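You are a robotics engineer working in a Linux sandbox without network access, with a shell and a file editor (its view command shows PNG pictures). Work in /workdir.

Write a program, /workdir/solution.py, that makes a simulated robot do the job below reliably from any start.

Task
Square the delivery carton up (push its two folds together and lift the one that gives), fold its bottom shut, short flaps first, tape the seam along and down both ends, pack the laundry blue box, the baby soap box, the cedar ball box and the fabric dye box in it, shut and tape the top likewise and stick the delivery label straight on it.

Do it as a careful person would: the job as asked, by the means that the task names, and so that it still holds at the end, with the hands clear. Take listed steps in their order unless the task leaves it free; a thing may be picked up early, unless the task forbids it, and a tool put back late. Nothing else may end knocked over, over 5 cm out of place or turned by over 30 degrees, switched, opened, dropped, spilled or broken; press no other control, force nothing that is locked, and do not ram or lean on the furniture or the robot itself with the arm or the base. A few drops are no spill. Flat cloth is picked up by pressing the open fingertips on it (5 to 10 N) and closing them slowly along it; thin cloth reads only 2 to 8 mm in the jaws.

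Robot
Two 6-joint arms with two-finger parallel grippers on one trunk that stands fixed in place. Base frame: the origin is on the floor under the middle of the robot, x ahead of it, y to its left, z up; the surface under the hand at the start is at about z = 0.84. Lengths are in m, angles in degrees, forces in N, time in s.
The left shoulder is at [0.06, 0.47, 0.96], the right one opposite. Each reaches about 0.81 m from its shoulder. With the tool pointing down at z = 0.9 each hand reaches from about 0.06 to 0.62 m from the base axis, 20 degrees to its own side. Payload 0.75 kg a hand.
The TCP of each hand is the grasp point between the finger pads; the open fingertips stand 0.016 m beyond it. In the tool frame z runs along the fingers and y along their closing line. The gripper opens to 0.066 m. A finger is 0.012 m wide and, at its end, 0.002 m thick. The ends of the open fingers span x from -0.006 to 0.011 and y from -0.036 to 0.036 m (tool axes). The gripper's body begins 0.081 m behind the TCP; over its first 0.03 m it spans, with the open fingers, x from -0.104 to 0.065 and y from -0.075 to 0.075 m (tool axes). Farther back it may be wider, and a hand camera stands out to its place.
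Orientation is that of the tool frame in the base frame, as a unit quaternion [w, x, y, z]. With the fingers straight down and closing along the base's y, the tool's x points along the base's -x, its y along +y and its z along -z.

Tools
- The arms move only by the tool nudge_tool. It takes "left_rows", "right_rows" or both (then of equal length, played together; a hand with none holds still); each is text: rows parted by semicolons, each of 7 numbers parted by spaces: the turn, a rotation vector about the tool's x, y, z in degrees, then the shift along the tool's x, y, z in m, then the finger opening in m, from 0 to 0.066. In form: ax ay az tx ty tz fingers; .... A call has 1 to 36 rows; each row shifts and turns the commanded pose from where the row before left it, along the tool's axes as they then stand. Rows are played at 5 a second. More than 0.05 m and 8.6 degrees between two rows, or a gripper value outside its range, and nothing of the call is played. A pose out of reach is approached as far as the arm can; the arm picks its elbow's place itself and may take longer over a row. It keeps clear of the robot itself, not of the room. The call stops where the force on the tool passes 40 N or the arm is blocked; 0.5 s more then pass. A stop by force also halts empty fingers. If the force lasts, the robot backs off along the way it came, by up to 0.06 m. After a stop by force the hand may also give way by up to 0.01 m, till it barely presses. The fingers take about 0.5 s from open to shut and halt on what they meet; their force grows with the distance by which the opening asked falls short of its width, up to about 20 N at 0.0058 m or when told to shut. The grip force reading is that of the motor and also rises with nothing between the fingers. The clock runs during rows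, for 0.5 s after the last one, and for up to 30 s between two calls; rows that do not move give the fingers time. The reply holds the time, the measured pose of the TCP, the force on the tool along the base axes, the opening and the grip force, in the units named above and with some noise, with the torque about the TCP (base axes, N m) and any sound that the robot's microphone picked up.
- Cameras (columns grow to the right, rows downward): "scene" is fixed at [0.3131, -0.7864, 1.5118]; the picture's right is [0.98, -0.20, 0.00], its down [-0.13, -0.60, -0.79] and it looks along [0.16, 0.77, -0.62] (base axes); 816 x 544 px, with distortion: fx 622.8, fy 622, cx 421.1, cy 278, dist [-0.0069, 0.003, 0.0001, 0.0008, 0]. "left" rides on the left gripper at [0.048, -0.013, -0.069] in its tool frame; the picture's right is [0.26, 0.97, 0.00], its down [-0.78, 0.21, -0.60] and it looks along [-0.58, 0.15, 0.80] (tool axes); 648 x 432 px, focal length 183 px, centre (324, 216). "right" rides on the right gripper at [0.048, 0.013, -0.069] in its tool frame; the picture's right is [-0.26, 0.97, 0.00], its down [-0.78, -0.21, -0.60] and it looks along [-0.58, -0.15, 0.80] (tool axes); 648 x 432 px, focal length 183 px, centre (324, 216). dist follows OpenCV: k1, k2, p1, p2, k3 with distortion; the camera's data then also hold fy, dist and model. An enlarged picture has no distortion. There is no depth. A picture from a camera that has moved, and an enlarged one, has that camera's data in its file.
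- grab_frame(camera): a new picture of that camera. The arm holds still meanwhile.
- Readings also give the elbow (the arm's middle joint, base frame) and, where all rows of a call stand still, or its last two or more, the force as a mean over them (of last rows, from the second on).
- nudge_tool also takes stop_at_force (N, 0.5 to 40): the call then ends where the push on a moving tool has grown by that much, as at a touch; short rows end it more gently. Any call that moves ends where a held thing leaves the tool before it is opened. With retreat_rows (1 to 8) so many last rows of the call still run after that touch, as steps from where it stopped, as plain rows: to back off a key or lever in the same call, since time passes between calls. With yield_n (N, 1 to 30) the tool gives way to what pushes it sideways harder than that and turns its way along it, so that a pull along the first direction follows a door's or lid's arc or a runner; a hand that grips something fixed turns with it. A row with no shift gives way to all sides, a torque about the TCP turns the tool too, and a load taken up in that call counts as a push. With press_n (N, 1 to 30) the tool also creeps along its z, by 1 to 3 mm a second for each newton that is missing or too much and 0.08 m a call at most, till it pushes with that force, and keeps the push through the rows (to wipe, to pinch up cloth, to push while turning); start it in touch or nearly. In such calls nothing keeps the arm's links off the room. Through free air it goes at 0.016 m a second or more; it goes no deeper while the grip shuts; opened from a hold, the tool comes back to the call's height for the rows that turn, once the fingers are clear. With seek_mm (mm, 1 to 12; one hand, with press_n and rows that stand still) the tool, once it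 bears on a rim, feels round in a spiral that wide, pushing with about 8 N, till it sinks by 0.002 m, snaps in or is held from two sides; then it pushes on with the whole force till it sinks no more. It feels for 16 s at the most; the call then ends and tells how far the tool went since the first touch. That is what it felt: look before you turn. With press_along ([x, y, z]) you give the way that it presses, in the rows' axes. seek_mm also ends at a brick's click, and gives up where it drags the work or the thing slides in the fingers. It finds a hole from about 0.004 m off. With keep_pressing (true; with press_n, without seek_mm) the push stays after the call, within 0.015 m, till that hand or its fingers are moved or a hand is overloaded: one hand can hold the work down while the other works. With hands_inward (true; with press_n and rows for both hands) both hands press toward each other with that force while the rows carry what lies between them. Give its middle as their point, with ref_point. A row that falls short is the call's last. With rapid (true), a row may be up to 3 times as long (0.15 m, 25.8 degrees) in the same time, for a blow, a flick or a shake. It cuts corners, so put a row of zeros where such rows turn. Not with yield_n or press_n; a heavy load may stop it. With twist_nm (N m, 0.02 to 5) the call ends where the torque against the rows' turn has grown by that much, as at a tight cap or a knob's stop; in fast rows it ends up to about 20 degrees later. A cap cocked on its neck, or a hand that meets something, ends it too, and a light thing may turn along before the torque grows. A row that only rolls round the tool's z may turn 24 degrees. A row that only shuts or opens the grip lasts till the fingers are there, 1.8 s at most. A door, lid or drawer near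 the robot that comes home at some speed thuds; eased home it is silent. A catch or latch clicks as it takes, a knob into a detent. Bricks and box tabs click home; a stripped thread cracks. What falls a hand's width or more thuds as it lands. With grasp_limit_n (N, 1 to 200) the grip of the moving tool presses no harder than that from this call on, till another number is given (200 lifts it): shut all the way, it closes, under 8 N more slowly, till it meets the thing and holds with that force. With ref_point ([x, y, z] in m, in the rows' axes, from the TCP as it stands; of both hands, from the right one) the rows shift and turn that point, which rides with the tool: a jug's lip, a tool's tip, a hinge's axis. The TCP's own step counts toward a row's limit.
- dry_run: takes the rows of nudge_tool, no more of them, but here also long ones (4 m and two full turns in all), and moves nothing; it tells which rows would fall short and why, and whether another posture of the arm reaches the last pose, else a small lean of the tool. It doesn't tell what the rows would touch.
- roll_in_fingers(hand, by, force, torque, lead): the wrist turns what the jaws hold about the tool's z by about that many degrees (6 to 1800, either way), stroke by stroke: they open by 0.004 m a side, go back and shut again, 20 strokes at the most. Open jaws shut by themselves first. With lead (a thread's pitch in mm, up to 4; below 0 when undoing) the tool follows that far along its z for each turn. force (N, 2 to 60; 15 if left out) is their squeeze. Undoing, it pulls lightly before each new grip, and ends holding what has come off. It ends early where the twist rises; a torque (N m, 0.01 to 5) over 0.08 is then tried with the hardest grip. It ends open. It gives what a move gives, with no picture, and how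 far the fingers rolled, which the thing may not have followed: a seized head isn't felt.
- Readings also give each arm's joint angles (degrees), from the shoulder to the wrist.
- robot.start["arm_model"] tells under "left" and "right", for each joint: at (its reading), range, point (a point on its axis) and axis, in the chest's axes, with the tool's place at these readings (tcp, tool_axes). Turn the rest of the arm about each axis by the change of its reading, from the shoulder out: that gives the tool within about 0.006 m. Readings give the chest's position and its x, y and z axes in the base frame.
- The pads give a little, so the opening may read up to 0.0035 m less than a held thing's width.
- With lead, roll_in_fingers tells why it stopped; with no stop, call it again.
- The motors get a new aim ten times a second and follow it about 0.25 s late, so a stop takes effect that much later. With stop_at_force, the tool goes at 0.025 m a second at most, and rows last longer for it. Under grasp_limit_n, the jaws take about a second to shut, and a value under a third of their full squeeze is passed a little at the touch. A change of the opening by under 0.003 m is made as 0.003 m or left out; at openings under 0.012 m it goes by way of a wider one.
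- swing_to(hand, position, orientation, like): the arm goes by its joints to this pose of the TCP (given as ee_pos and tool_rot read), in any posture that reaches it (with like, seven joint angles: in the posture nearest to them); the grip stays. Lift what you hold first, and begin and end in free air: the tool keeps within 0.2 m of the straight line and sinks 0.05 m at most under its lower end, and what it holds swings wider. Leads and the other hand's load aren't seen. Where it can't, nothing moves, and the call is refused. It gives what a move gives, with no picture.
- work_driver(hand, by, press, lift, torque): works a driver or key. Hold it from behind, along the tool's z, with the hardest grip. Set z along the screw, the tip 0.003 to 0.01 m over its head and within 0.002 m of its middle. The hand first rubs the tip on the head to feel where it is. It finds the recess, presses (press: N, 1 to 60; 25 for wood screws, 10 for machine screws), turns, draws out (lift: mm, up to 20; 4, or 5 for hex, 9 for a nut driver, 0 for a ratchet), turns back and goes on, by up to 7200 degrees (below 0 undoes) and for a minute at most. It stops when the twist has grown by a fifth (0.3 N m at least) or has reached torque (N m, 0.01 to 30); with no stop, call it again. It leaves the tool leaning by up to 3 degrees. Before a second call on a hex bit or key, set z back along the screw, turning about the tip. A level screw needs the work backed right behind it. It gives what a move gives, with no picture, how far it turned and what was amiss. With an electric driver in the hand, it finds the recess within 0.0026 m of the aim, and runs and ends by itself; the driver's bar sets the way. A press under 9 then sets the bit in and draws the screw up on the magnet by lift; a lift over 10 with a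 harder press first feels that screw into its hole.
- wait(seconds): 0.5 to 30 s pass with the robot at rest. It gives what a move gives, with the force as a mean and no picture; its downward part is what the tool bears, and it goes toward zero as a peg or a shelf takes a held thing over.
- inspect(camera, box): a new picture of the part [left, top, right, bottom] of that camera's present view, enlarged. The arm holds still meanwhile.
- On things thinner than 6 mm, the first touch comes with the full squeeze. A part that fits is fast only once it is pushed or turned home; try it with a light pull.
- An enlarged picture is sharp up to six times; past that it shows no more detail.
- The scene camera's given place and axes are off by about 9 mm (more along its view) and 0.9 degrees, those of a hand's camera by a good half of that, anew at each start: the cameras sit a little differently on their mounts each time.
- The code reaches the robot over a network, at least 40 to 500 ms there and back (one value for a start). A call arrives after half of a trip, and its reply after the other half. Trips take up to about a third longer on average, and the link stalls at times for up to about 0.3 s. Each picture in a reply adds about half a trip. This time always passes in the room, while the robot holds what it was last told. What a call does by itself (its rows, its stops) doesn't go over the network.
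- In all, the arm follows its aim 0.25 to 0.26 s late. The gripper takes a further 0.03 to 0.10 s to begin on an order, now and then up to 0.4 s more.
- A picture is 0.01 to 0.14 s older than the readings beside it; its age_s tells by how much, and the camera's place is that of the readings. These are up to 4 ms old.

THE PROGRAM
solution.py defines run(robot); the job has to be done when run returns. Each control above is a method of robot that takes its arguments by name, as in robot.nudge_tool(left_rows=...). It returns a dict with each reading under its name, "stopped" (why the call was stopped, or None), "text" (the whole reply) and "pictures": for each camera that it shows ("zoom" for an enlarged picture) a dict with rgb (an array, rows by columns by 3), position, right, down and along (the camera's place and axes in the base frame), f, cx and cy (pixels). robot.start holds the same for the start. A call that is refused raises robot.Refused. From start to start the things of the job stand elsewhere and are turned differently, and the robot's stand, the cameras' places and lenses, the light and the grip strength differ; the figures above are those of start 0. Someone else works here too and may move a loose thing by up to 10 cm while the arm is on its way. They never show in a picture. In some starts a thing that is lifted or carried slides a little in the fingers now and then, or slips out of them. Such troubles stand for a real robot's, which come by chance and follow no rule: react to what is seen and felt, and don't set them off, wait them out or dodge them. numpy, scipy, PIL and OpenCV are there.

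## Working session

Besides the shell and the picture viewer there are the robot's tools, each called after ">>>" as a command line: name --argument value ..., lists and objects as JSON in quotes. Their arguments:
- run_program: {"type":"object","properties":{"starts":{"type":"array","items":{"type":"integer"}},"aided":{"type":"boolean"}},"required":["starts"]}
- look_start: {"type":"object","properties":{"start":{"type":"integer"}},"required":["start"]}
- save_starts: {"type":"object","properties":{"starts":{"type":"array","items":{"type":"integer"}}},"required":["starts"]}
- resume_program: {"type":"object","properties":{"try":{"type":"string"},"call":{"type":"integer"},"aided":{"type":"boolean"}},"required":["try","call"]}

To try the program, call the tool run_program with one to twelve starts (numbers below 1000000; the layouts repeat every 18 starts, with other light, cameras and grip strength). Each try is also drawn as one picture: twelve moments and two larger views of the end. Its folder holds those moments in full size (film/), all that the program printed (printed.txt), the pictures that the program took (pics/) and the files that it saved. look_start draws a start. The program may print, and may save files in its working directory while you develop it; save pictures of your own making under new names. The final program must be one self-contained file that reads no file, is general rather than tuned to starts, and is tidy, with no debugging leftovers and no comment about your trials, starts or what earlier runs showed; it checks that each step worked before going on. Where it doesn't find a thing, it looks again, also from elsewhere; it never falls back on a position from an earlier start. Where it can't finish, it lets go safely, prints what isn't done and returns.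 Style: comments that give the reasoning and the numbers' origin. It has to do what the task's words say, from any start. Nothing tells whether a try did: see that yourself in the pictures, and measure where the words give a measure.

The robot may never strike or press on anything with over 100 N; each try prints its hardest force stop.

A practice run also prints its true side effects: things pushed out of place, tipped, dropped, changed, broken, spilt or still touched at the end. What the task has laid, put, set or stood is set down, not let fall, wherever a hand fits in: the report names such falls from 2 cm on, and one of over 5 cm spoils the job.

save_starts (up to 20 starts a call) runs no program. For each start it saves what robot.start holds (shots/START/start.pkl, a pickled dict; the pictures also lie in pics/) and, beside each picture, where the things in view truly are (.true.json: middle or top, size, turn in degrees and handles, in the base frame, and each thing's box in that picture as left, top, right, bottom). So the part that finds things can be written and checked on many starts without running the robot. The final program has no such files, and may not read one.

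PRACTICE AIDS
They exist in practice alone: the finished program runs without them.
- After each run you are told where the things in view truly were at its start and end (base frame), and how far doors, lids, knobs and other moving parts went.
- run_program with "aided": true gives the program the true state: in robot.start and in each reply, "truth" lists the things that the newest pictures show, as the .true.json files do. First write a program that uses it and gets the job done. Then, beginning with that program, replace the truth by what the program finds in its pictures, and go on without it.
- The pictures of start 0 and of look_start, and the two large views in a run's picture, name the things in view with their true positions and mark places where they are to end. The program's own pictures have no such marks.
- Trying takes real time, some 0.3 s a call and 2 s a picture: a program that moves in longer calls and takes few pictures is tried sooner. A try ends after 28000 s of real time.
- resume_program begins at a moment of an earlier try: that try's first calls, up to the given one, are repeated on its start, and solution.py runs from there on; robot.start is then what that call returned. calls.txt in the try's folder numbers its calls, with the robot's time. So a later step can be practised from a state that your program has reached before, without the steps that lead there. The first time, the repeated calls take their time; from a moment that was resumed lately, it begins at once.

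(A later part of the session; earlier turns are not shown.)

View /tmp/m1.png

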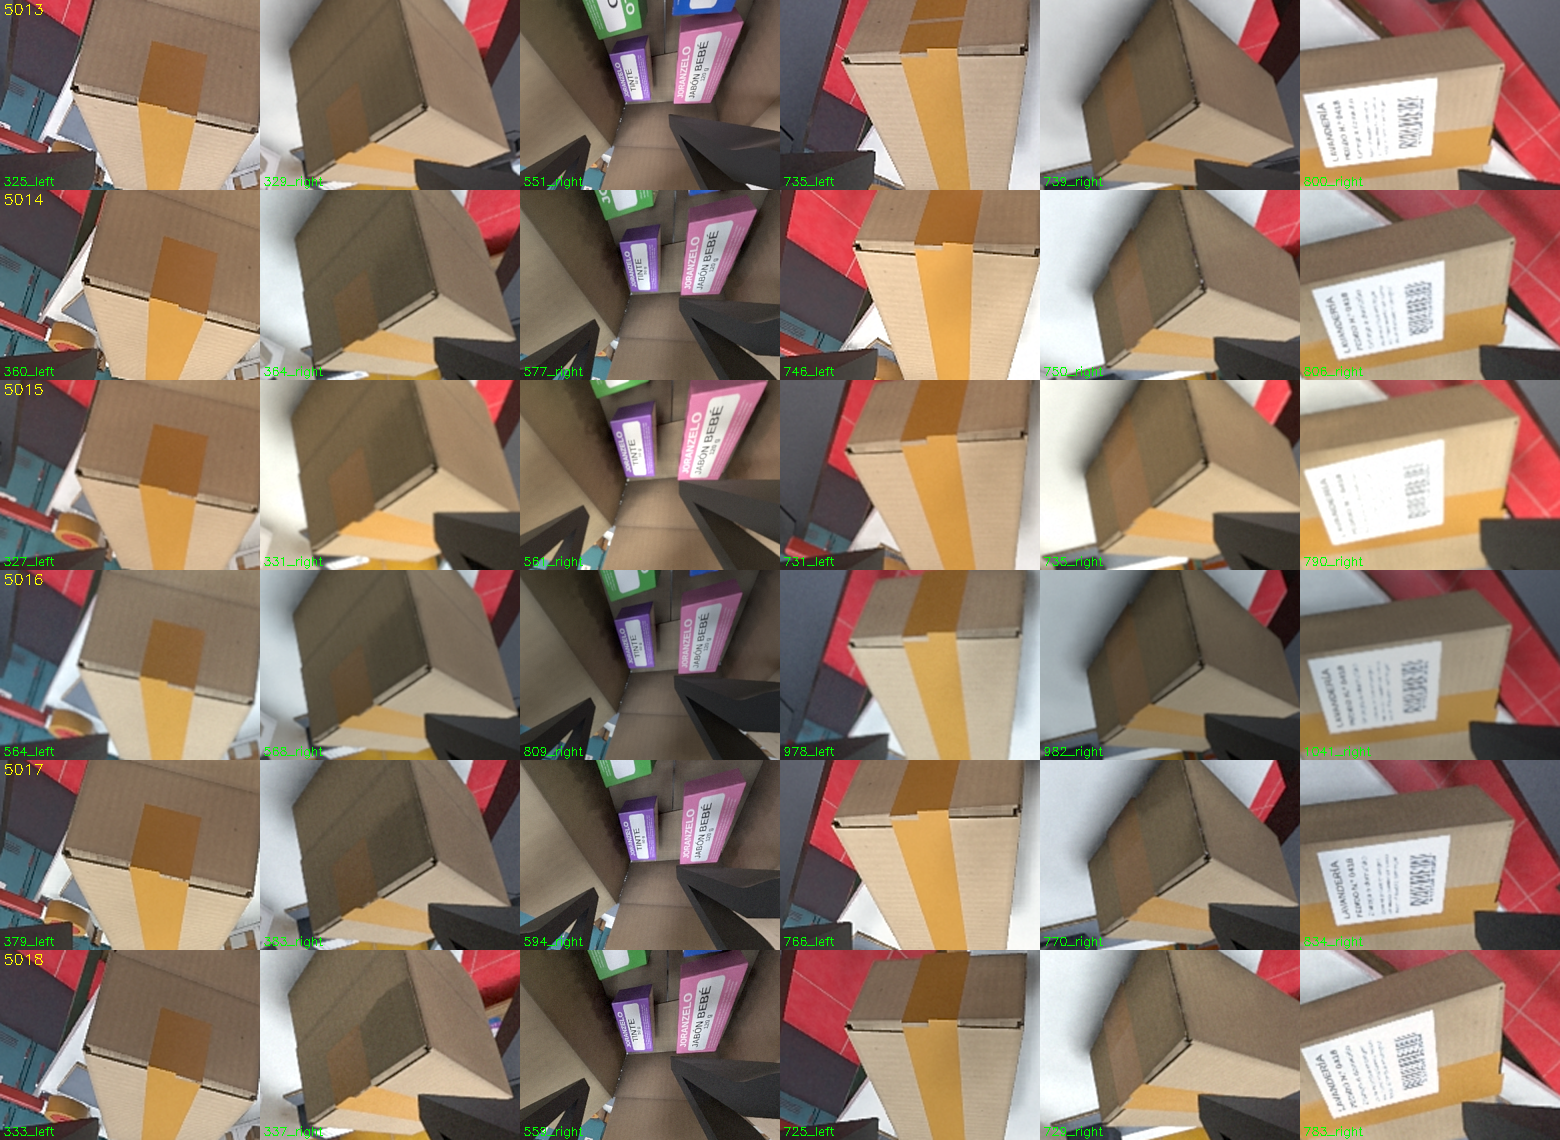

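View /tmp/m2.png

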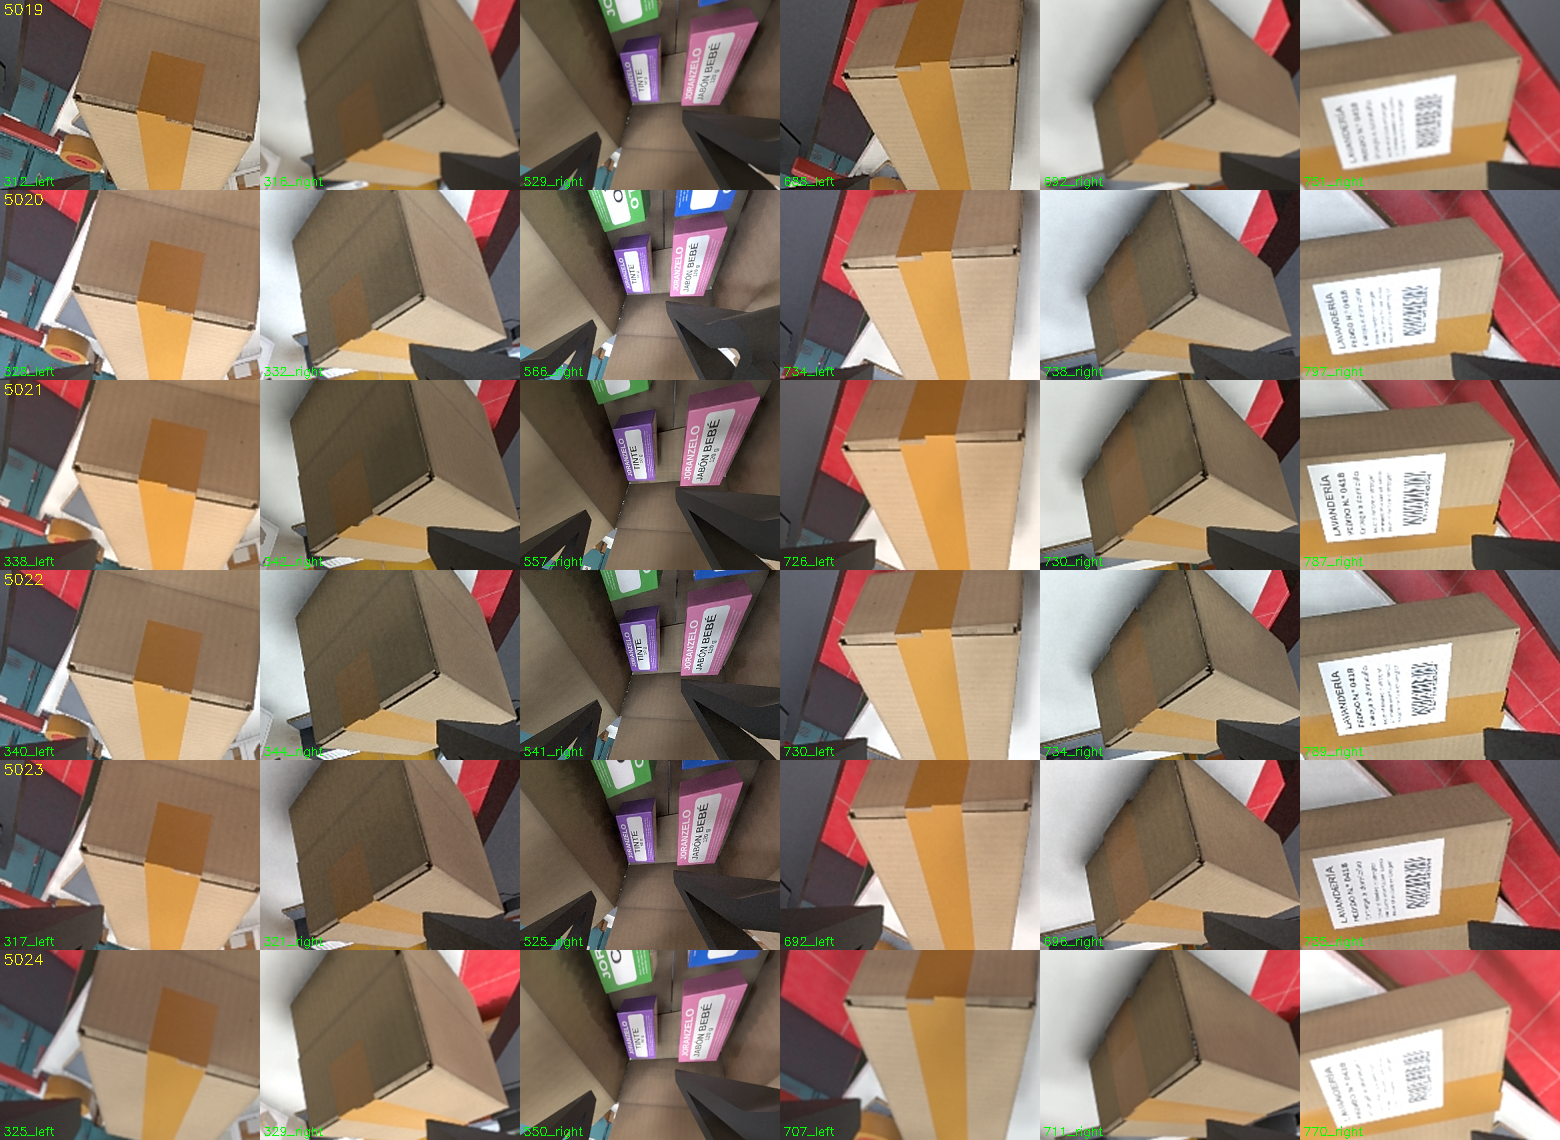

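```bash
cd /workdir/dev; cat > packed.py <<'E'
import sys,glob,cv2,numpy as np
tiles=[]
for d in sorted(glob.glob('/workdir/runs/171_*')+glob.glob('/workdir/runs/172_*')):
    calls=[l.split() for l in open(d+'/calls.txt')]; grabs=[int(c[0]) for c in calls if c[3]=='grab_frame']; waits=[int(c[0]) for c in calls if c[3]=='wait']
    pics=[f for f in sorted(glob.glob(d+'/pics/*.png'),key=lambda f:int(f.split('/')[-1].split('_')[0])) if not f.split('/')[-1].startswith('000')]
    cam=[f.split('_')[-1][:-4] for f in pics]
    ks=[k for k in range(len(pics)-1) if grabs[k]<waits[-2] and cam[k]=='right' and cam[k-1]=='left' and cam[k-2]=='right' and cam[k+1]!='scene']
    k=ks[-1]
    row=[]
    for f in (pics[k-1],):
        im=cv2.imread(f); o=cv2.resize(im,(390,260),interpolation=cv2.INTER_AREA); o=(255*(o/255.)**.7).astype(np.uint8)
        cv2.putText(o,d[-4:]+' '+f.split('/')[-1][:-4],(3,14),0,.5,(0,255,255),1); row.append(o)
    tiles.append(np.hstack(row))
cv2.imwrite('/tmp/p.png',np.vstack([np.hstack(tiles[i:i+4]) for i in range(0,24,4)]))
E
python3 packed.py
```

```text
(no output)
```

```bash
cd /workdir; sed -n 1,420p solution.py
```

```text
"""Squares a flat carton up, shuts and tapes its bottom, packs four boxes in it, shuts and tapes its top, and labels it.

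The arms are soft, and neither their readings nor the cameras' places can be trusted as given. So the program first
calibrates both on the flat carton. From then on it keeps a model of every thing, fitted to the outlines in its
pictures, and plans each move on that. Pushes are set by how far the command lies beyond what is touched, since the
force readings are mostly friction. After each step it looks whether that has worked, and if not, does it again.

Lengths are in m, angles in degrees and forces in N. The sizes of the things were measured in pictures.
"""
import itertools
import math
import re

import cv2
import numpy as np
from scipy.ndimage import gaussian_filter1d
from scipy.optimize import least_squares

# ---------------------------------------------------------------- geometry

X, Y, Z = np.eye(3)
EYE = np.eye(3)


class Trouble(Exception):
    """A step could not be done or did not hold."""


class Stopped(Trouble):
    """The robot ended a move early."""


class Lost(Trouble):
    """A held thing is no longer between the jaws."""


def vec(*values):
    return np.array(values, float)


def norm(v):
    return float(np.linalg.norm(v))


def unit(v):
    return np.asarray(v, float) / norm(v)


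def sind(a):
    return math.sin(math.radians(a))


def cosd(a):
    return math.cos(math.radians(a))


def wrap(a, period=360.0):
    return (a + period / 2) % period - period / 2


def heading(v):
    return math.degrees(math.atan2(v[1], v[0]))


def turn(rotvec):
    """Rotation matrix of a rotation vector given in degrees."""
    return cv2.Rodrigues(np.radians(np.asarray(rotvec, float)))[0]


def turn_of(R):
    """Rotation vector of a matrix, in degrees."""
    s = vec(R[2, 1] - R[1, 2], R[0, 2] - R[2, 0], R[1, 0] - R[0, 1]) / 2
    c = (np.trace(R) - 1) / 2
    if c > -0.9:
        return np.degrees(s * (math.atan2(norm(s), c) / norm(s) if norm(s) > 1e-12 else 1.0))
    return np.degrees(cv2.Rodrigues(R)[0].ravel())


def rot_z(a):
    c, s = cosd(a), sind(a)
    return np.array([[c, -s, 0], [s, c, 0], [0, 0, 1.0]])


def rot_y(a):
    c, s = cosd(a), sind(a)
    return np.array([[c, 0, s], [0, 1.0, 0], [-s, 0, c]])


def rot_x(a):
    c, s = cosd(a), sind(a)
    return np.array([[1.0, 0, 0], [0, c, -s], [0, s, c]])


def from_quat(q):
    s = norm(q[1:])
    return turn(np.asarray(q[1:]) / s * 2 * math.degrees(math.atan2(s, q[0]))) if s > 1e-9 else EYE


def to_quat(R):
    v = turn_of(R)
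    a = norm(v)
    return [cosd(a / 2)] + [float(c) for c in v / max(a, 1e-9) * sind(a / 2)]


def aim(azimuth, dip, roll=0.0):
    """Tool axes with the fingers toward `azimuth`, `dip` below level; at roll 0 the jaws close level."""
    return rot_z(azimuth) @ rot_y(90 + dip) @ rot_z(roll)


def axes(z, y):
    """Tool axes with the fingers along z, closing as nearly along y as can be."""
    z = unit(z)
    y = unit(y - z * (y @ z))
    return np.column_stack([np.cross(y, z), y, z])


class Pose:
    """A place p and axes R. `a * b` chains two poses, `a(points)` maps points."""

    def __init__(self, p=(0, 0, 0), R=EYE):
        self.p, self.R = np.asarray(p, float), R

    def __mul__(self, other):
        return Pose(self.p + self.R @ other.p, self.R @ other.R)

    def __call__(self, points):
        return np.asarray(points, float) @ self.R.T + self.p

    def __add__(self, shift):
        return Pose(self.p + shift, self.R)

    def __sub__(self, shift):
        return Pose(self.p - shift, self.R)

    def inv(self):
        return Pose(-self.R.T @ self.p, self.R.T)

    def ahead(self, distance):
        return self + self.R[:, 2] * distance

    def turned(self, rotvec, about):
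        R = turn(rotvec)
        return Pose(about + R @ (self.p - about), R @ self.R)

    def toward(self, other, share):
        return Pose(self.p + (other.p - self.p) * share, self.R @ turn(turn_of(self.R.T @ other.R) * share))


CORNERS = np.array(list(itertools.product((-1, 1), repeat=3)), float)
EDGES = [(a, b) for a in range(8) for b in range(a + 1, 8) if np.abs(CORNERS[a] - CORNERS[b]).sum() == 2]


def block(centre, size, R=EYE):
    """The eight corners of a cuboid; things are modelled as arrays of these."""
    return np.asarray(centre, float) + (CORNERS * np.asarray(size) / 2) @ R.T


def span(x, y, z):
    return block([np.mean(x), np.mean(y), np.mean(z)], [x[1] - x[0], y[1] - y[0], z[1] - z[0]])


def half_axes(blocks):
    return np.stack([blocks[:, 4] - blocks[:, 0], blocks[:, 2] - blocks[:, 0], blocks[:, 1] - blocks[:, 0]], 1) / 2


def ray_hits(origin, points, blocks, limit=np.inf):
    """Whether each ray from origin through a point meets a block within `limit` times its length."""
    if not len(blocks) or not len(points):
        return np.zeros(len(points), bool)
    E = half_axes(blocks)
    E = E / (E * E).sum(2, keepdims=True)
    start = np.einsum('bij,bj->bi', E, origin - blocks.mean(1))[:, None]
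    step = (points - origin) @ E.transpose(0, 2, 1)
    step = np.where(np.abs(step) < 1e-9, 1e-9, step)
    t0, t1 = (-1 - start) / step, (1 - start) / step
    near, far = np.minimum(t0, t1).max(2), np.maximum(t0, t1).min(2)
    return ((near < far) & (far > 0) & (near < limit)).any(0)


def distances(points, blocks):
    """Signed distance of every point from every block: an array of blocks by points."""
    E = half_axes(blocks)
    half = np.linalg.norm(E, axis=2)
    d = np.abs((points[None] - blocks.mean(1)[:, None]) @ (E / half[..., None]).transpose(0, 2, 1)) - half[:, None]
    return np.linalg.norm(np.maximum(d, 0), axis=2) + np.minimum(d.max(2), 0)


# ---------------------------------------------------------------- the arms

# Link lengths and joint ranges as robot.start["arm_model"] gives them, taken back to all joints at zero.
UPPER_ARM, FOREARM, HAND = vec(0.0595, 0, 0.3), 0.3, 0.2
JOINT_LOW, JOINT_HIGH = vec(-175, -104, 2, -175, -105, -175), vec(175, 70, 178, 175, 126, 175)
LINKS = ((rot_z, 2, 0 * X), (rot_y, 1, 0 * X), (rot_y, 1, UPPER_ARM), (rot_z, 2, 0.2 * Z), (rot_y, 1, 0.1 * Z),
         (rot_z, 2, 0.07 * Z))
# Mass (kg) and its centre for the links after the waist: typical for an arm of this build.
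MASSES = ((1, 0.80, vec(0.02, 0, 0.227)), (2, 0.39, 0.105 * Z), (3, 0.27, 0.05 * Z), (4, 0.13, 0.047 * Z),
          (5, 0.60, vec(-0.015, 0, 0.045)))
# A joint rests off its command by SAG per N m of weight, and trails it by STICK plus DRAG per N m
# (degrees, fitted to the readings against the commands).
SAG = vec(0.31, 0.22, 0.12, 0.55, 0.25, 0.3)
STICK = vec(0.16, 0.50, 0.35, 0.22, 0.26, 0.19)
DRAG = vec(0, 0.10, 0.04, 0, 0, 0)
FOOT = 0.095  # the radius of the round foot under each shoulder
OPEN = 0.066
TIP = 0.016  # the fingertips stand this far beyond the TCP
# Beyond this distance from shoulder to wrist, the joints' friction alone reads as 40 N and stops the arm.
REACH = 0.555
# A finger, measured in pictures. Per row: the tool's z, half its width, and where its inner and its outer face are.
FINGER = np.array([(TIP, 0.006, 0, 0.002), (0.006, 0.009, 0.001, 0.007), (-0.006, 0.013, 0.002, 0.012),
                   (-0.02, 0.017, 0.004, 0.018), (-0.035, 0.021, 0.005, 0.024), (-0.05, 0.027, 0.007, 0.027),
                   (-0.07, 0.021, 0.007, 0.027)])


def tip(point, R):
    """The tool's pose that puts the fingertips at a point."""
    return Pose(point - R[:, 2] * TIP, R)


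def finger_points(opening, steps=1):
    """Points on both fingers, in tool axes."""
    rings = np.array([[(0.002 + sx * wide, sy * (opening / 2 + y), z) for y in (inner, outer) for sx in (-1, 0, 1)
                       for sy in (-1, 1)] for z, wide, inner, outer in FINGER])
    between = [np.linspace(a, b, steps + 1)[1:] for a, b in zip(rings, rings[1:])]
    return np.concatenate(between + [rings[:1]]).reshape(-1, 3)


# The finger rail, the motor, the camera block on its bracket, and the wrist (tool axes, measured in pictures).
HAND_BLOCKS = np.array([span((-0.025, 0.027), (-0.075, 0.075), (-0.097, -0.072)),
                        span((-0.038, 0.015), (-0.035, 0.035), (-0.13, -0.08)),
                        span((-0.07, -0.035), (-0.02, 0.02), (-0.132, -0.108)),
                        span((-0.107, -0.064), (-0.023, 0.023), (-0.135, -0.09)),
                        span((-0.025, 0.025), (-0.03, 0.03), (-0.2, -0.13))])


def edge_points(blocks, step=0.018):
    points = []
    for B in blocks:
        for a, b in EDGES:
            points += list(np.linspace(B[a], B[b], 2 + int(norm(B[a] - B[b]) / step)))
    return np.unique(np.round(points, 5), axis=0)


def rod(a, b, width):
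    along = unit(b - a)
    return block((a + b) / 2, (width, width, norm(b - a)), axes(along, X if abs(along[0]) < 0.9 else Y))


class Arm:
    """One arm. Poses and joint angles here are true ones; `error` is what the motors' readings lack."""

    def __init__(self, name):
        self.name = name
        self.side = 1 if name == 'left' else -1
        self.shoulder = vec(0.06, 0.47 * self.side, 0.96)
        self.signs = vec(-self.side, 1, 1, -self.side, 1, -self.side)  # the left arm's roll joints count backward
        self.error = np.zeros(6)
        self.base = self.drawn = Pose(self.shoulder)  # where the arm truly stands, and where its controller has it
        self.mount = np.zeros(6)  # the hand camera's shift (mm) and turn (degrees) on its mount
        stalk = span((0.025, 0.064), (-0.013 * self.side - 0.012, -0.013 * self.side + 0.012), (-0.088, -0.064))
        self.blocks = np.concatenate([HAND_BLOCKS, [stalk]])
        self.body = edge_points(self.blocks)
        self.load = None  # (mass, centre in tool axes, opening when it was gripped) of what is carried
        self.grip = OPEN
        self.trail = np.zeros(6)  # per joint, from -1 to 1: the way it last moved
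        self.trim = np.zeros(6)  # what the model of sag and friction lacks at the present place
        self.read = self.q = self.pose = self.force = self.opening = self.goal = self.q_goal = self.sent = None

    def has_lost_load(self):
        return bool(self.load) and self.opening < self.load[2] / 2

    def frames(self, q, base=None):
        """Each joint's point, the axes after it and its own axis; and the tool's pose."""
        p, R, joints = (base or self.base).p, (base or self.base).R, []
        for angle, (rot, axis, offset) in zip(q, LINKS):
            p = p + R @ offset
            R = R @ rot(angle)
            joints.append((p, R, R[:, axis]))
        return joints, Pose(p + R[:, 2] * (HAND - 0.07), R)

    def forward(self, q, base=None):
        return self.frames(q, base)[1]

    def stretch(self, pose):
        """Distance from shoulder to wrist; the arm is straight at 0.606 m."""
        return norm(pose.p - pose.R[:, 2] * HAND - self.shoulder)

    def postures(self, pose, margin=0.0):
        """The joint angles that give this pose, elbow up: none, one or two."""
        pose = self.base.inv() * pose
        w = pose.p - pose.R[:, 2] * HAND
        upper = norm(UPPER_ARM)
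        c = (w @ w - upper ** 2 - FOREARM ** 2) / (2 * upper * FOREARM)
        if abs(c) > 1:
            return []
        bend, crank = math.acos(c), math.atan2(UPPER_ARM[0], UPPER_ARM[2])
        lean = math.atan2(math.hypot(w[0], w[1]), w[2]) - math.atan2(FOREARM * math.sin(bend), upper + FOREARM * c)
        arm = np.degrees([math.atan2(w[1], w[0]), lean - crank, bend + crank])
        M = (rot_z(arm[0]) @ rot_y(arm[1] + arm[2])).T @ pose.R
        found = [np.r_[arm, np.degrees([math.atan2(s * M[1, 2], s * M[0, 2]),
                                        math.atan2(s * math.hypot(M[0, 2], M[1, 2]), M[2, 2]),
                                        math.atan2(s * M[2, 1], -s * M[2, 0])])] for s in (1, -1)]
        return [q for q in found if (q - self.error > JOINT_LOW + margin).all()
                and (q - self.error < JOINT_HIGH - margin).all()]

    def posture(self, pose, like):
        return min(self.postures(pose, 1.0), key=lambda q: np.abs(q - like).sum(), default=None)

    def courses(self, poses, margin=4.0):
        """The ways to go through all these poses without a jump of the joints: each a list of postures."""
        found = []
        for q in self.postures(poses[0], margin):
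            way = [q]
            for pose in poses[1:]:
                way += [q for q in self.postures(pose, margin) if np.abs(q - way[-1]).max() < 45][:1]
            if len(way) == len(poses):
                found.append(way)
        return found

    def start_for(self, poses):
        """The posture at the first pose from which the joints go through the others evenly and clear of the stops."""
        def jumps(q):
            way = [q]
            for pose in poses[1:]:
                way.append(min(self.postures(pose, 4.0), key=lambda q: np.abs(q - way[-1]).sum(), default=way[-1]))
            return (np.diff(way, axis=0) ** 2).sum() + np.abs(way).max()

        return min(self.postures(poses[0], 2.0), key=jumps, default=None)

    def with_roll(self, pose, q):
        """The posture near q that keeps q's forearm roll, has the fingertips where `pose` has them, and its axes
        as nearly as that allows."""
        def miss(change):
            at = self.forward(q + np.insert(change, 3, 0))
            return np.r_[(at.ahead(TIP).p - pose.ahead(TIP).p) * 3000, turn_of(at.R @ pose.R.T)]

        return q + np.insert(least_squares(miss, np.zeros(5)).x, 3, 0)

    def weight(self, q):
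        """The torque of gravity about each joint."""
        joints, tool = self.frames(q)
        masses = [(link, mass, joints[link][0] + joints[link][1] @ centre) for link, mass, centre in MASSES]
        if self.load:
            masses.append((5, self.load[0], tool(self.load[1])))
        return vec(*[sum(9.81 * mass * (axis[1] * (at[0] - p[0]) - axis[0] * (at[1] - p[1]))
                         for link, mass, at in masses if link >= j) for j, (p, _, axis) in enumerate(joints)])

    def command(self, q):
        """The pose to command so that the arm truly comes to q, against its sag and friction."""
        torque = self.weight(q)
        lead = self.trail * (STICK + DRAG * np.abs(torque)) - SAG * torque + self.trim
        return self.forward(q - self.error + lead, self.drawn)

    def pressing(self, pose, force):
        """The pose to aim for so that the fingertips, kept at `pose` by what they touch, push with `force`."""
        q = self.posture(pose, self.q_goal)
        if q is None:
            return pose
        at = pose.ahead(TIP).p
        return self.forward(q + SAG * vec(*[axis @ np.cross(at - p, force) for p, _, axis in self.frames(q)[0]]))

    def points(self, pose, opening=None, fingers=True):
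        tips = finger_points(self.grip if opening is None else opening)
        return pose(np.concatenate([self.body, tips]) if fingers else self.body)

    def limbs(self, q):
        """Upper arm, forearm and wrist housing as blocks."""
        joints = self.frames(q)[0]
        elbow, wrist, R = joints[2][0], joints[4][0], joints[3][1]
        return np.array([rod(self.shoulder, elbow, 0.07), rod(elbow, wrist, 0.055),
                         block(wrist + R @ vec(0, 0, -0.015), (0.075, 0.085, 0.09), R)])

    def solid(self, q, opening=None):
        """The whole arm as blocks."""
        half = (self.grip if opening is None else opening) / 2
        fingers = [span((0.002 - wide, 0.002 + wide), sorted((s * (half + inner), s * (half + outer))), z)
                   for s in (-1, 1) for wide, inner, outer, z in ((0.011, 0, 0.009, (0, TIP)),
                                                                  (0.019, 0.002, 0.02, (-0.028, 0)),
                                                                  (0.027, 0.004, 0.027, (-0.072, -0.028)))]
        return np.concatenate([self.limbs(q), self.forward(q)(np.concatenate([self.blocks, fingers]))])


class Rig:
    """Both arms, driven in true poses."""

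    def __init__(self, robot):
        self.robot = robot
        self.left, self.right = self.arms = Arm('left'), Arm('right')
        self.reply = None
        self.heard = {'rip': 0, 'snap': 0}  # how often the tape has been heard coming off its roll, and being cut
        self.mount = np.zeros(6)  # the scene camera's shift (mm) and turn (degrees)
        self.tints = dict.fromkeys(('scene', 'left', 'right'), (1, 1, 1))
        self.take(robot.start)
        for arm in self.arms:
            arm.grip = arm.opening
            self.adopt(arm)

    def take(self, reply):
        self.reply = reply
        for arm in self.arms:
            if arm.name + '_ee_pos' in reply:
                angles = reply[arm.name + '_joint angles']
                arm.read = vec(*angles[:2], *angles[3:]) * arm.signs
                arm.told = Pose(reply[arm.name + '_ee_pos'], from_quat(reply[arm.name + '_tool_rot']))
                arm.force = vec(*reply.get(arm.name + '_mean force', reply[arm.name + '_contact_force']))
                arm.opening = reply[arm.name + '_opening']
            arm.q = arm.read + arm.error
            arm.pose = arm.forward(arm.q) + (arm.told.p - arm.forward(arm.read, arm.drawn).p)
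        return reply

    def adopt(self, arm):
        """After a stop the command is not known; it is taken to be the one that holds the arm where it is."""
        arm.trail, arm.trim = np.zeros(6), np.zeros(6)
        arm.goal, arm.q_goal, arm.sent = arm.pose, arm.q, arm.command(arm.q)

    def swing(self, arm, q):
        """Go straight by the joints to a posture, through free air."""
        trail, arm.trail, arm.trim = arm.trail, np.clip((q - arm.q) / 2, -1, 1), np.zeros(6)
        sent, angles = arm.command(q), [float(a) for a in (q - arm.error) * arm.signs]
        try:
            reply = self.take(self.robot.swing_to(hand=arm.name, position=[float(c) for c in sent.p],
```

View /tmp/p.png

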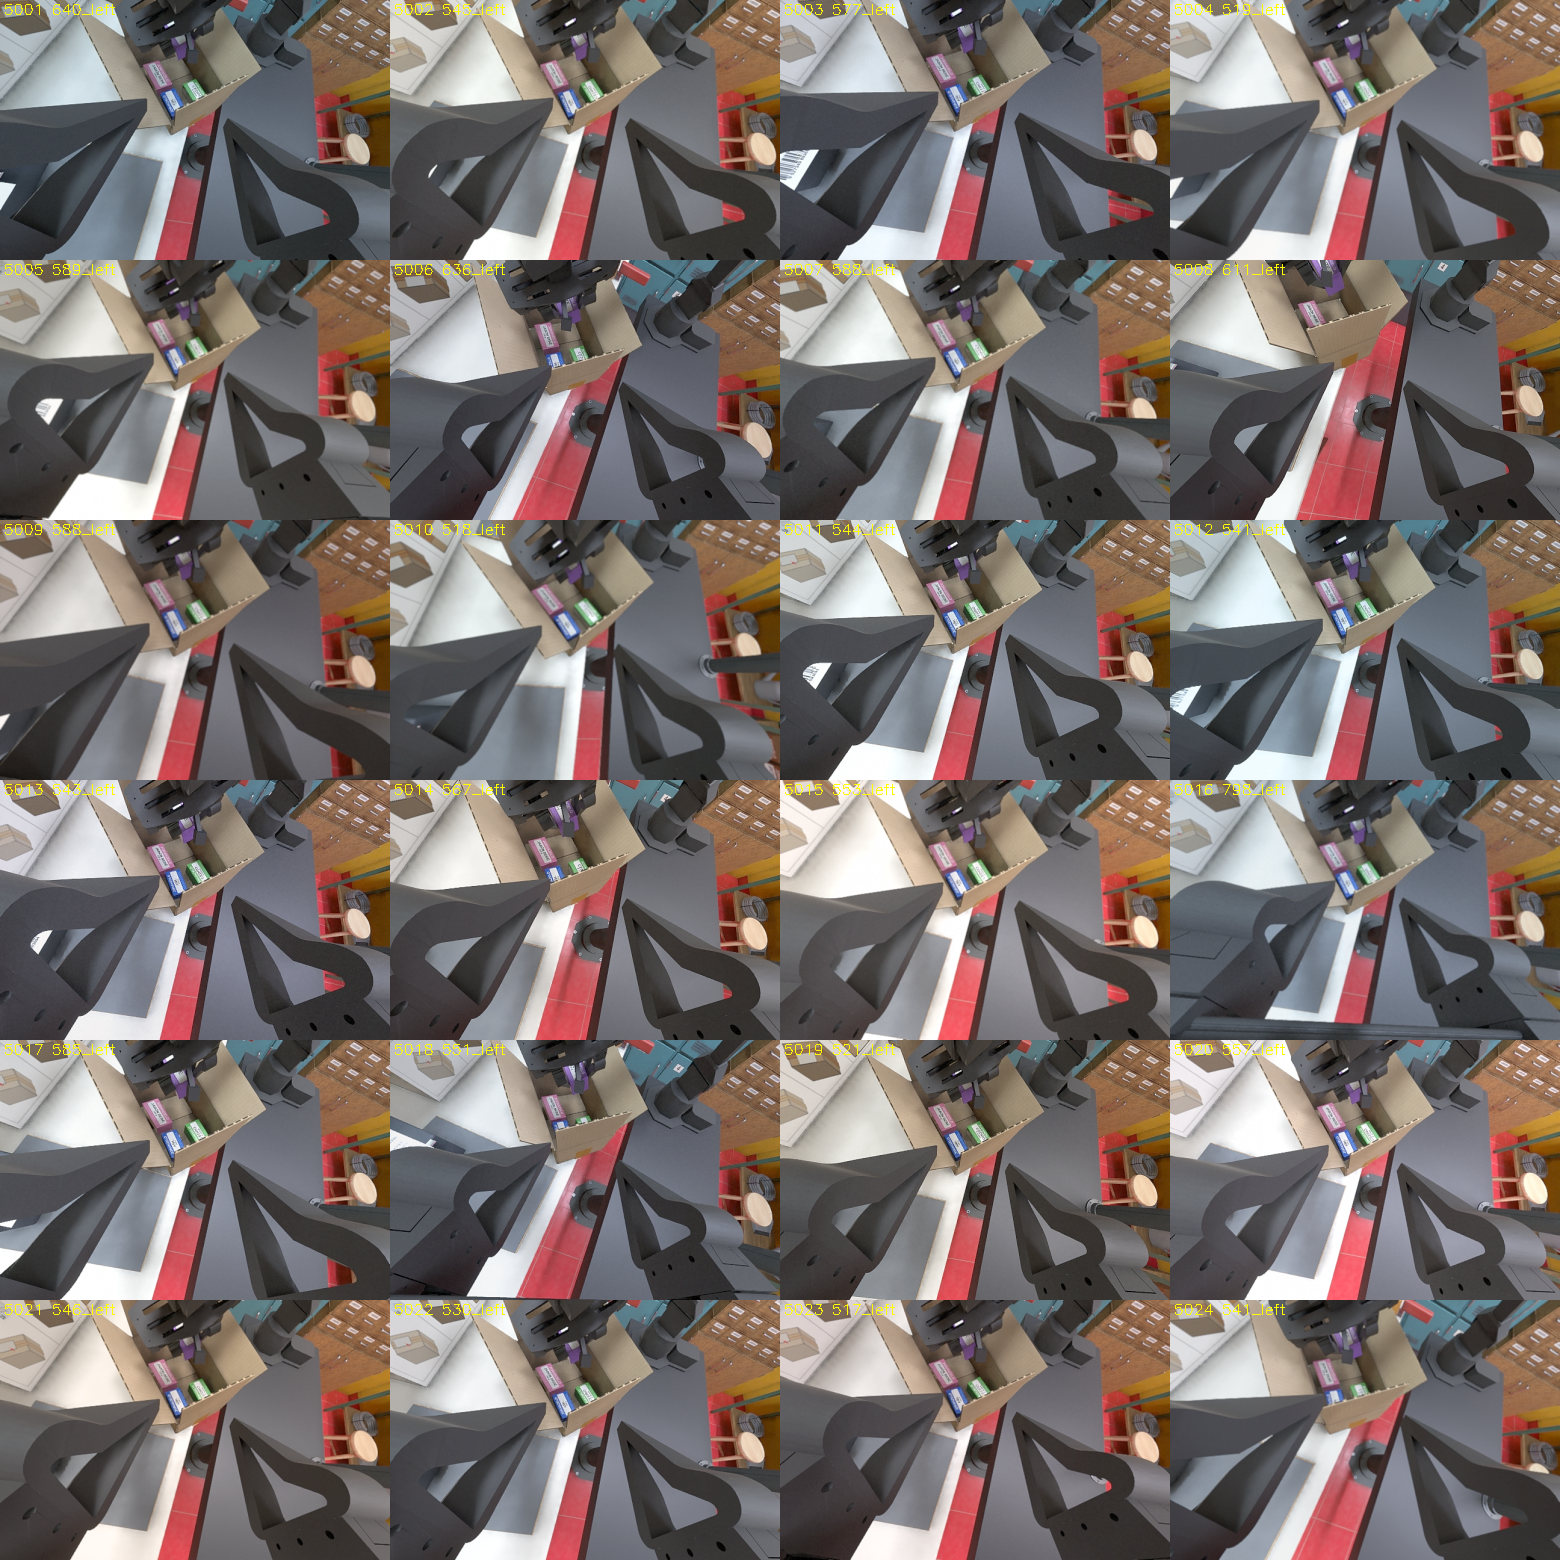

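```bash
cd /workdir; grep -nE '#|"""' solution.py | grep -iE 'trial|start [0-9]|run [0-9]|earlier|debug|todo|truth|practice|seen in|showed|tried|layout' ; echo ---; grep -nE 'open\(|imwrite|imread|pickle|import os|sys\.|time\.sleep|truth|print\(' solution.py; echo ---; sed -n '2480,2695p' solution.py
```

```text
716:    # Postures drawn back and up from each end, then ever more scattered ones, are tried as stations.
1297:        If none agrees well enough where it is guessed, each is also tried up to 0.12 m and 30 degrees from there."""
---
1966:            print('Even after three strips, the tape does not show everywhere.')
2626:            print(f'{goal}: {trouble}')
2647:                print(f'get clear: {trouble}')
2676:            print(f'Not everything is back in its place, because {trouble}.')
2691:        print(f'Stopped, because {trouble}. Not done: {", ".join(step[0] for step in steps)}.')
2695:        print(f'The arms are not folded up, because {trouble}.')
---
        at = tip(label((PINCH - LABEL[0] / 2, 0, 0)), label.R @ aim(0, 18, 90))
        self.travel(left, at + label.R @ vec(-0.035, 0, 0.012), 0.022, LEVEL_JAWS)
        rig.move({left: at + label.R @ vec(-0.022, 0, 0)})
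        rig.settle(left)
        rig.move({left: [at, 0.0]}, speed=0.04, hold=2)
        rig.move({left: [at + label.R @ vec(*step) for step in ((-0.01, 0, 0.02), (-0.07, 0, 0.06), (-0.13, 0, 0.1))]},
                 speed=0.05)
        place = label([(x, y, 0) for x in (-0.02, 0, 0.02, 0.04) for y in (-0.03, 0, 0.03)])
        if self.shot('scene').shows(place, ['white']).sum() > 6:
            raise Trouble('the label has stayed on its feeder')
        self.label.pose = None
        self.held['left'] = aim(0, 18, 90).T @ vec(0.085, 0, -0.05) + vec((-0.04, 0, TIP), (0.04, 0, TIP))

    def stick_label(self):
        """The label goes lengthwise on the near long flap, as the instruction sheet shows it.

        Its free end hangs 50 mm down, 85 mm ahead of the fingers. That end is set down first and the hand sinks
        backward. The right fingers keep it in place while the left ones slide off the glue, and press it down all
        over; wiping would drag the carton along."""
        carton, rig, left, right = self.carton, self.rig, self.left, self.right

        def holding(x, height):
            return tip(carton.pose((x, LABEL_Y, LID + height)), aim(carton.seam - 180, 22, 90))

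        def dab(x, height, force=0):
            pose = tip(carton.pose((x, LABEL_Y, LID + 0.003 + height)), aim(carton.seam, 55))
            return right.pressing(pose, -force * Z)

        def press(*places):
            strokes = (0.012, 0), (0, 7), (0, 7), (0.012, 0)
            rig.move({right: [dab(x, *stroke) for x in places for stroke in strokes]}, speed=0.04)

        self.travel(left, holding(0.028, 0.085), like=LEVEL_JAWS)
        self.travel(right, dab(-0.095, 0.07), 0.054, vec(20, 20, 80, 30, 95, -115))
        self.carton_stays()
        rig.move({left: holding(0.028, 0.062)})
        rig.settle(left)
        rig.move({left: [holding(0.028, 0.048), holding(0.038, 0.028), holding(0.043, 0.011)]}, speed=0.03)
        rig.move({right: dab(-0.047, 0.04)})
        rig.settle(right)
        press(-0.047, -0.028, -0.009)
        rig.move({right: dab(-0.009, 0, 6)}, speed=0.04)
        rig.move({left: [0.008, holding(0.07, 0.011), holding(0.13, 0.04)]}, speed=0.03)
        self.held['left'] = ()
        rig.move({right: dab(-0.009, 0.012)}, speed=0.04)
        press(0.009, 0.028, 0.047)
        rig.move({right: 0.016})
        press(0.047, 0.028, 0.009, -0.009, -0.028, -0.047)
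        rig.move({right: dab(-0.047, 0.06)})


# ---------------------------------------------------------------- the job


class Job(Looking, Squaring, Closing, Taping, Turning, Packing, Labelling):
    def __init__(self, robot):
        self.robot, self.rig = robot, Rig(robot)
        self.left, self.right = self.rig.arms
        self.held = {'left': (), 'right': ()}
        self.carton = self.gun_home = None
        self.alarms = []  # where, in the present step, something seemed to have been moved
        self.strips, self.in_one_piece = 0, False  # how often the present seam has been taped, and how the last time
        self.lane, self.steer = LANES[0], np.zeros(3)
        self.gun = Thing('tape gun', ['red', 'tape'], (0.306, 0.125, 0.058), GUN_BLOCKS, GUN_SHAPE, HANDLE)
        self.boxes = [Thing(name, [colour], size) for name, colour, size in GOODS]
        self.label, self.feeder = Thing('label', ['white'], LABEL), Thing('label feeder', ['dark'], FEEDER)
        self.boards = [board_named('tape gun board', 0.16), board_named('goods board', 0.22)]
        # Till the table has been surveyed, the hands keep 0.1 m above it, and clear of its far side.
        self.room = np.array([PLATFORM, span((0.2, 1.1), (-0.9, 0.9), (0.7, TABLE + 0.1)),
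                              span((0.68, 1.1), (-0.9, 0.9), (0.7, 1.3))])

    def work_place(self, upright):
        """Where both hands reach the standing carton best, between the two boards (from a search over the moves)."""
        right, left = self.boards[0].blocks()[..., 1].max(), self.boards[1].blocks()[..., 1].min()
        if upright:
            x = self.table_edge + 0.065
            y = min(max(-0.12 - 0.5 * (x - 0.335), right + 0.2), left - 0.145)
            return Pose((x, y, TABLE + LID), rot_z(np.interp(x, (0.335, 0.435), (134, 130))))
        # On its open flaps it tips easily, so it goes as far onto the table as the left hand can follow.
        x = max(0.375, min(self.table_edge + 0.095, 0.415), self.table_edge + 0.06)
        y = min(max(-0.155, right + 0.155), left - 0.15)
        return Pose((x, y, TABLE + HINGE[0] + FLAP), rot_z(np.interp(x, (0.39, 0.43), (121, 118))))

    def steps(self):
        """Per step: what it is, how it is done, how to tell that it is done, and whether the carton stands upright
        for it (None as long as it is too limp to be slid back to its place)."""
        def bent(least, *walls):
            return lambda: self.carton.flaps[TOP, list(walls)].min() > least

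        def packing(box, end, side):
            return f'pack the {box.name}', lambda: self.pack(box, end, side), lambda: not box.pose, True

        return [
            ('open the flat carton', self.square_up, lambda: self.carton.shear >= OPENED, None),
            ('square the carton up', self.square_up, lambda: not self.carton.lies, None),
            ('fold the short bottom flaps', self.fold_short_flaps, bent(55, LEFT, RIGHT), None),
            ('crease the short bottom flaps', self.crease_short_flaps, bent(CREASED, LEFT, RIGHT), None),
            ('fold the long bottom flaps', self.fold_long_flaps, bent(45, FAR, NEAR), False),
            ('tape the bottom', lambda: self.tape(self.boards[0].pose.p[1] - 0.16), self.is_taped, False),
            ('turn the carton over', lambda: self.turn_over(self.work_place(True)), self.is_turned, False),
            ('spread the long top flaps', self.spread_long_flaps, self.is_spread, True),
            *map(packing, self.boxes, (1, -1, 1, -1), (-1, -1, 1, 1)),
            ('fold the short top flaps', self.fold_short_flaps, bent(55, LEFT, RIGHT), True),
            ('fold the long top flaps', self.fold_long_flaps_over_goods, bent(42, FAR, NEAR), True),
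            ('tape the top', lambda: self.tape(self.gun_home.p[1]), self.is_taped, True),
            ('put the tape gun back', self.put_gun_back, self.is_gun_back, None),
            ('stick the label on', self.put_label, self.is_labelled, True),
        ]

    def square_up(self):
        if self.carton.shear < OPENED:
            self.open_tube()
        else:
            self.stand_tube(self.work_place(False))

    def achieve(self, goal, act, reached, upright):
        self.alarms = []
        for _ in range(6):
            if upright is not None and not any(arm.load for arm in self.rig.arms):
                place = self.work_place(upright)
                off = place.inv() * self.carton.pose
                if norm(off.p[:2]) > 0.015 or abs(heading(off.R[:, 0])) > 5:
                    self.attempt('slide the carton back', lambda: self.shift_carton(place))
            self.attempt(goal, act)
            if reached():
                return
        raise Trouble(f'six tries to {goal} failed')

    def attempt(self, goal, act):
        """Do something once, and see what has become of the carton."""
        before = self.carton.copy()
        self.goes_through(goal, act)
        if not self.carton.lies:
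            self.carton.come_to_rest()
        others = [before, lying(place_of(before), 2)] if before.lies else [before]
        if before.flaps[BOTTOM, NEAR] != self.carton.flaps[BOTTOM, NEAR]:
            others = []  # it has been turned over, and its outline does not tell which end is up
        if not self.goes_through('look at the carton', lambda: self.see_carton(*others)):
            self.see_carton(*others)

    def goes_through(self, goal, act):
        """Do something, and get clear if it goes wrong. Tells whether it ran to its end."""
        try:
            act()
            return True
        except (Trouble, self.robot.Refused) as trouble:
            print(f'{goal}: {trouble}')
            self.recover()
            return False

    def recover(self):
        """Draw the hands back, look for what has slipped out of them, and lay the gun down for a fresh grip."""
        for _ in range(5):
            try:
                fallen = [thing for thing in (self.gun, *self.boxes) if thing.holder and thing.holder.has_lost_load()]
                for thing in fallen:
                    self.let_go(thing)
                if self.gun.holder:
                    self.draw_back(self.right)  # the left hand holds the carton against the tape's pull till then
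                self.draw_back(*[arm for arm in self.rig.arms if arm is not self.gun.holder])
                for thing in fallen:
                    self.find_gun() if thing is self.gun else self.account_for(thing)
                if self.gun.holder:
                    self.show_gun()
                    self.lay_gun(self.gun.pose.p[1])
                return
            except (Trouble, self.robot.Refused) as trouble:
                print(f'get clear: {trouble}')
        raise Trouble('the hands cannot get clear')

    def draw_back(self, *arms):
        """Hands that push against each other give way together, or one would shove the carton off the table."""
        empty, ways = [arm for arm in arms if not len(self.held[arm.name])], {}
        for arm in empty:
            arm.load = None
        if empty:  # jaws that were told to shut may have halted on a box
            self.rig.move({arm: (arm.pose, max(arm.grip or min(arm.opening + PLAY, OPEN), 0.03)) for arm in empty})
        for arm, back in itertools.product(arms, (0, 0.02, 0.05)):
            up = 0.13 if self.gun.holder is arm else 0.06  # far enough for the tape to tear off
            way = [arm.pose.ahead(-back / 2) + 0.01 * Z, arm.pose.ahead(-back) + up * Z]
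            if any(np.abs(course[0] - arm.q).max() < 90 for course in arm.courses([arm.pose] + way, 1.0)):
                ways[arm] = way
        if ways:
            self.rig.move(ways, speed=0.04 if self.gun.holder else 0.08)

    def clear_away(self):
        """Put down what the hands still hold, and fold both arms up."""
        try:
            for box in self.boxes:
                if box.holder is self.left:
                    self.set_down(box, box.pose, OPEN)
                elif box.holder:
                    self.stow(box, 0, 1)
            if self.gun_home and not self.is_gun_back():
                self.put_gun_back()
        except (Trouble, self.robot.Refused) as trouble:
            print(f'Not everything is back in its place, because {trouble}.')
            self.recover()
        for arm in self.rig.arms:
            self.rest(arm)


def run(robot):
    job = Job(robot)
    steps = job.steps()
    try:
        job.survey()
        while steps:
            job.achieve(*steps[0])
            del steps[0]
    except Exception as trouble:  # whatever has gone wrong, the hands still have to let go
        print(f'Stopped, because {trouble}. Not done: {", ".join(step[0] for step in steps)}.')
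    try:
        job.clear_away()
    except Exception as trouble:
        print(f'The arms are not folded up, because {trouble}.')
```

```bash
cd /workdir; for d in runs/171_* runs/172_*; do t=$(cat $d/printed.txt | tr '\n' '|'); [ -n "$t" ] && echo "$d: $t"; done; ls runs/171_start5008/pics | grep png | awk -F_ '$1>=600 && $1<=640'; python3 - <<'E'
import cv2,glob,numpy as np
fs=[f for f in sorted(glob.glob('/workdir/runs/171_start5008/pics/*_right.png')) if 605<=int(f.split('/')[-1].split('_')[0])<=630]
print(fs)
ims=[(255*(cv2.imread(f)/255.)**.7).astype(np.uint8) for f in fs[-2:]]
cv2.imwrite('/tmp/q.png',np.hstack(ims))
E
cmp solution.py dev/state/cand_171.py && echo same
```

```text
runs/171_start5002: tape the top: a move was stopped: hand out of reach, approached as far as the arm can: row 10 (row 10: the arm can't take that pose from this posture; short by 0.015 m and 4.0 degrees)|
runs/171_start5003: pack the cedar ball box: what the left hand held has slipped out|
runs/171_start5005: tape the bottom: the gun has slid in the jaws|
runs/171_start5006: pack the laundry blue box: what the left hand held has slipped out|pack the baby soap box: what the left hand held has slipped out|
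runs/171_start5007: pack the laundry blue box: what the left hand held has slipped out|
runs/171_start5009: tape the bottom: the gun has slid in the jaws|
runs/172_start5015: pack the baby soap box: what the left hand held has slipped out|
runs/172_start5016: tape the bottom: the roller is caught|tape the bottom: the gun has slid in the jaws|pack the baby soap box: what the left hand held has slipped out|
runs/172_start5017: fold the long bottom flaps: a short flap jams the long ones|
runs/172_start5020: pack the cedar ball box: what the left hand held has slipped out|
607_left.png
608_right.png
609_scene.png
610_right.png
611_left.png
620_right.png
622_left.png
624_right.png
625_scene.png
630_left.png
631_right.png
632_scene.png
638_left.png
['/workdir/runs/171_start5008/pics/608_right.png', '/workdir/runs/171_start5008/pics/610_right.png', '/workdir/runs/171_start5008/pics/620_right.png', '/workdir/runs/171_start5008/pics/624_right.png']
same
```

View /tmp/q.png

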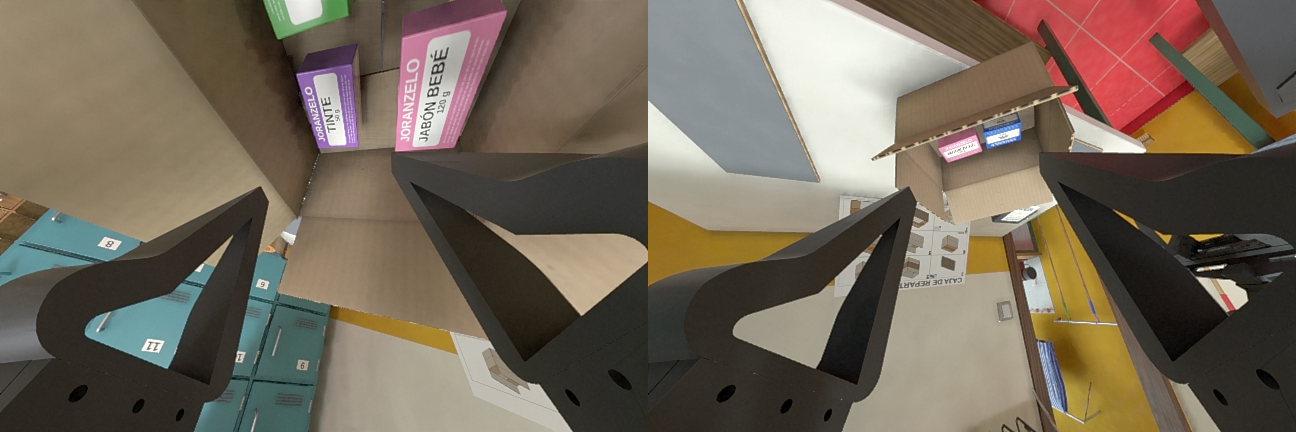

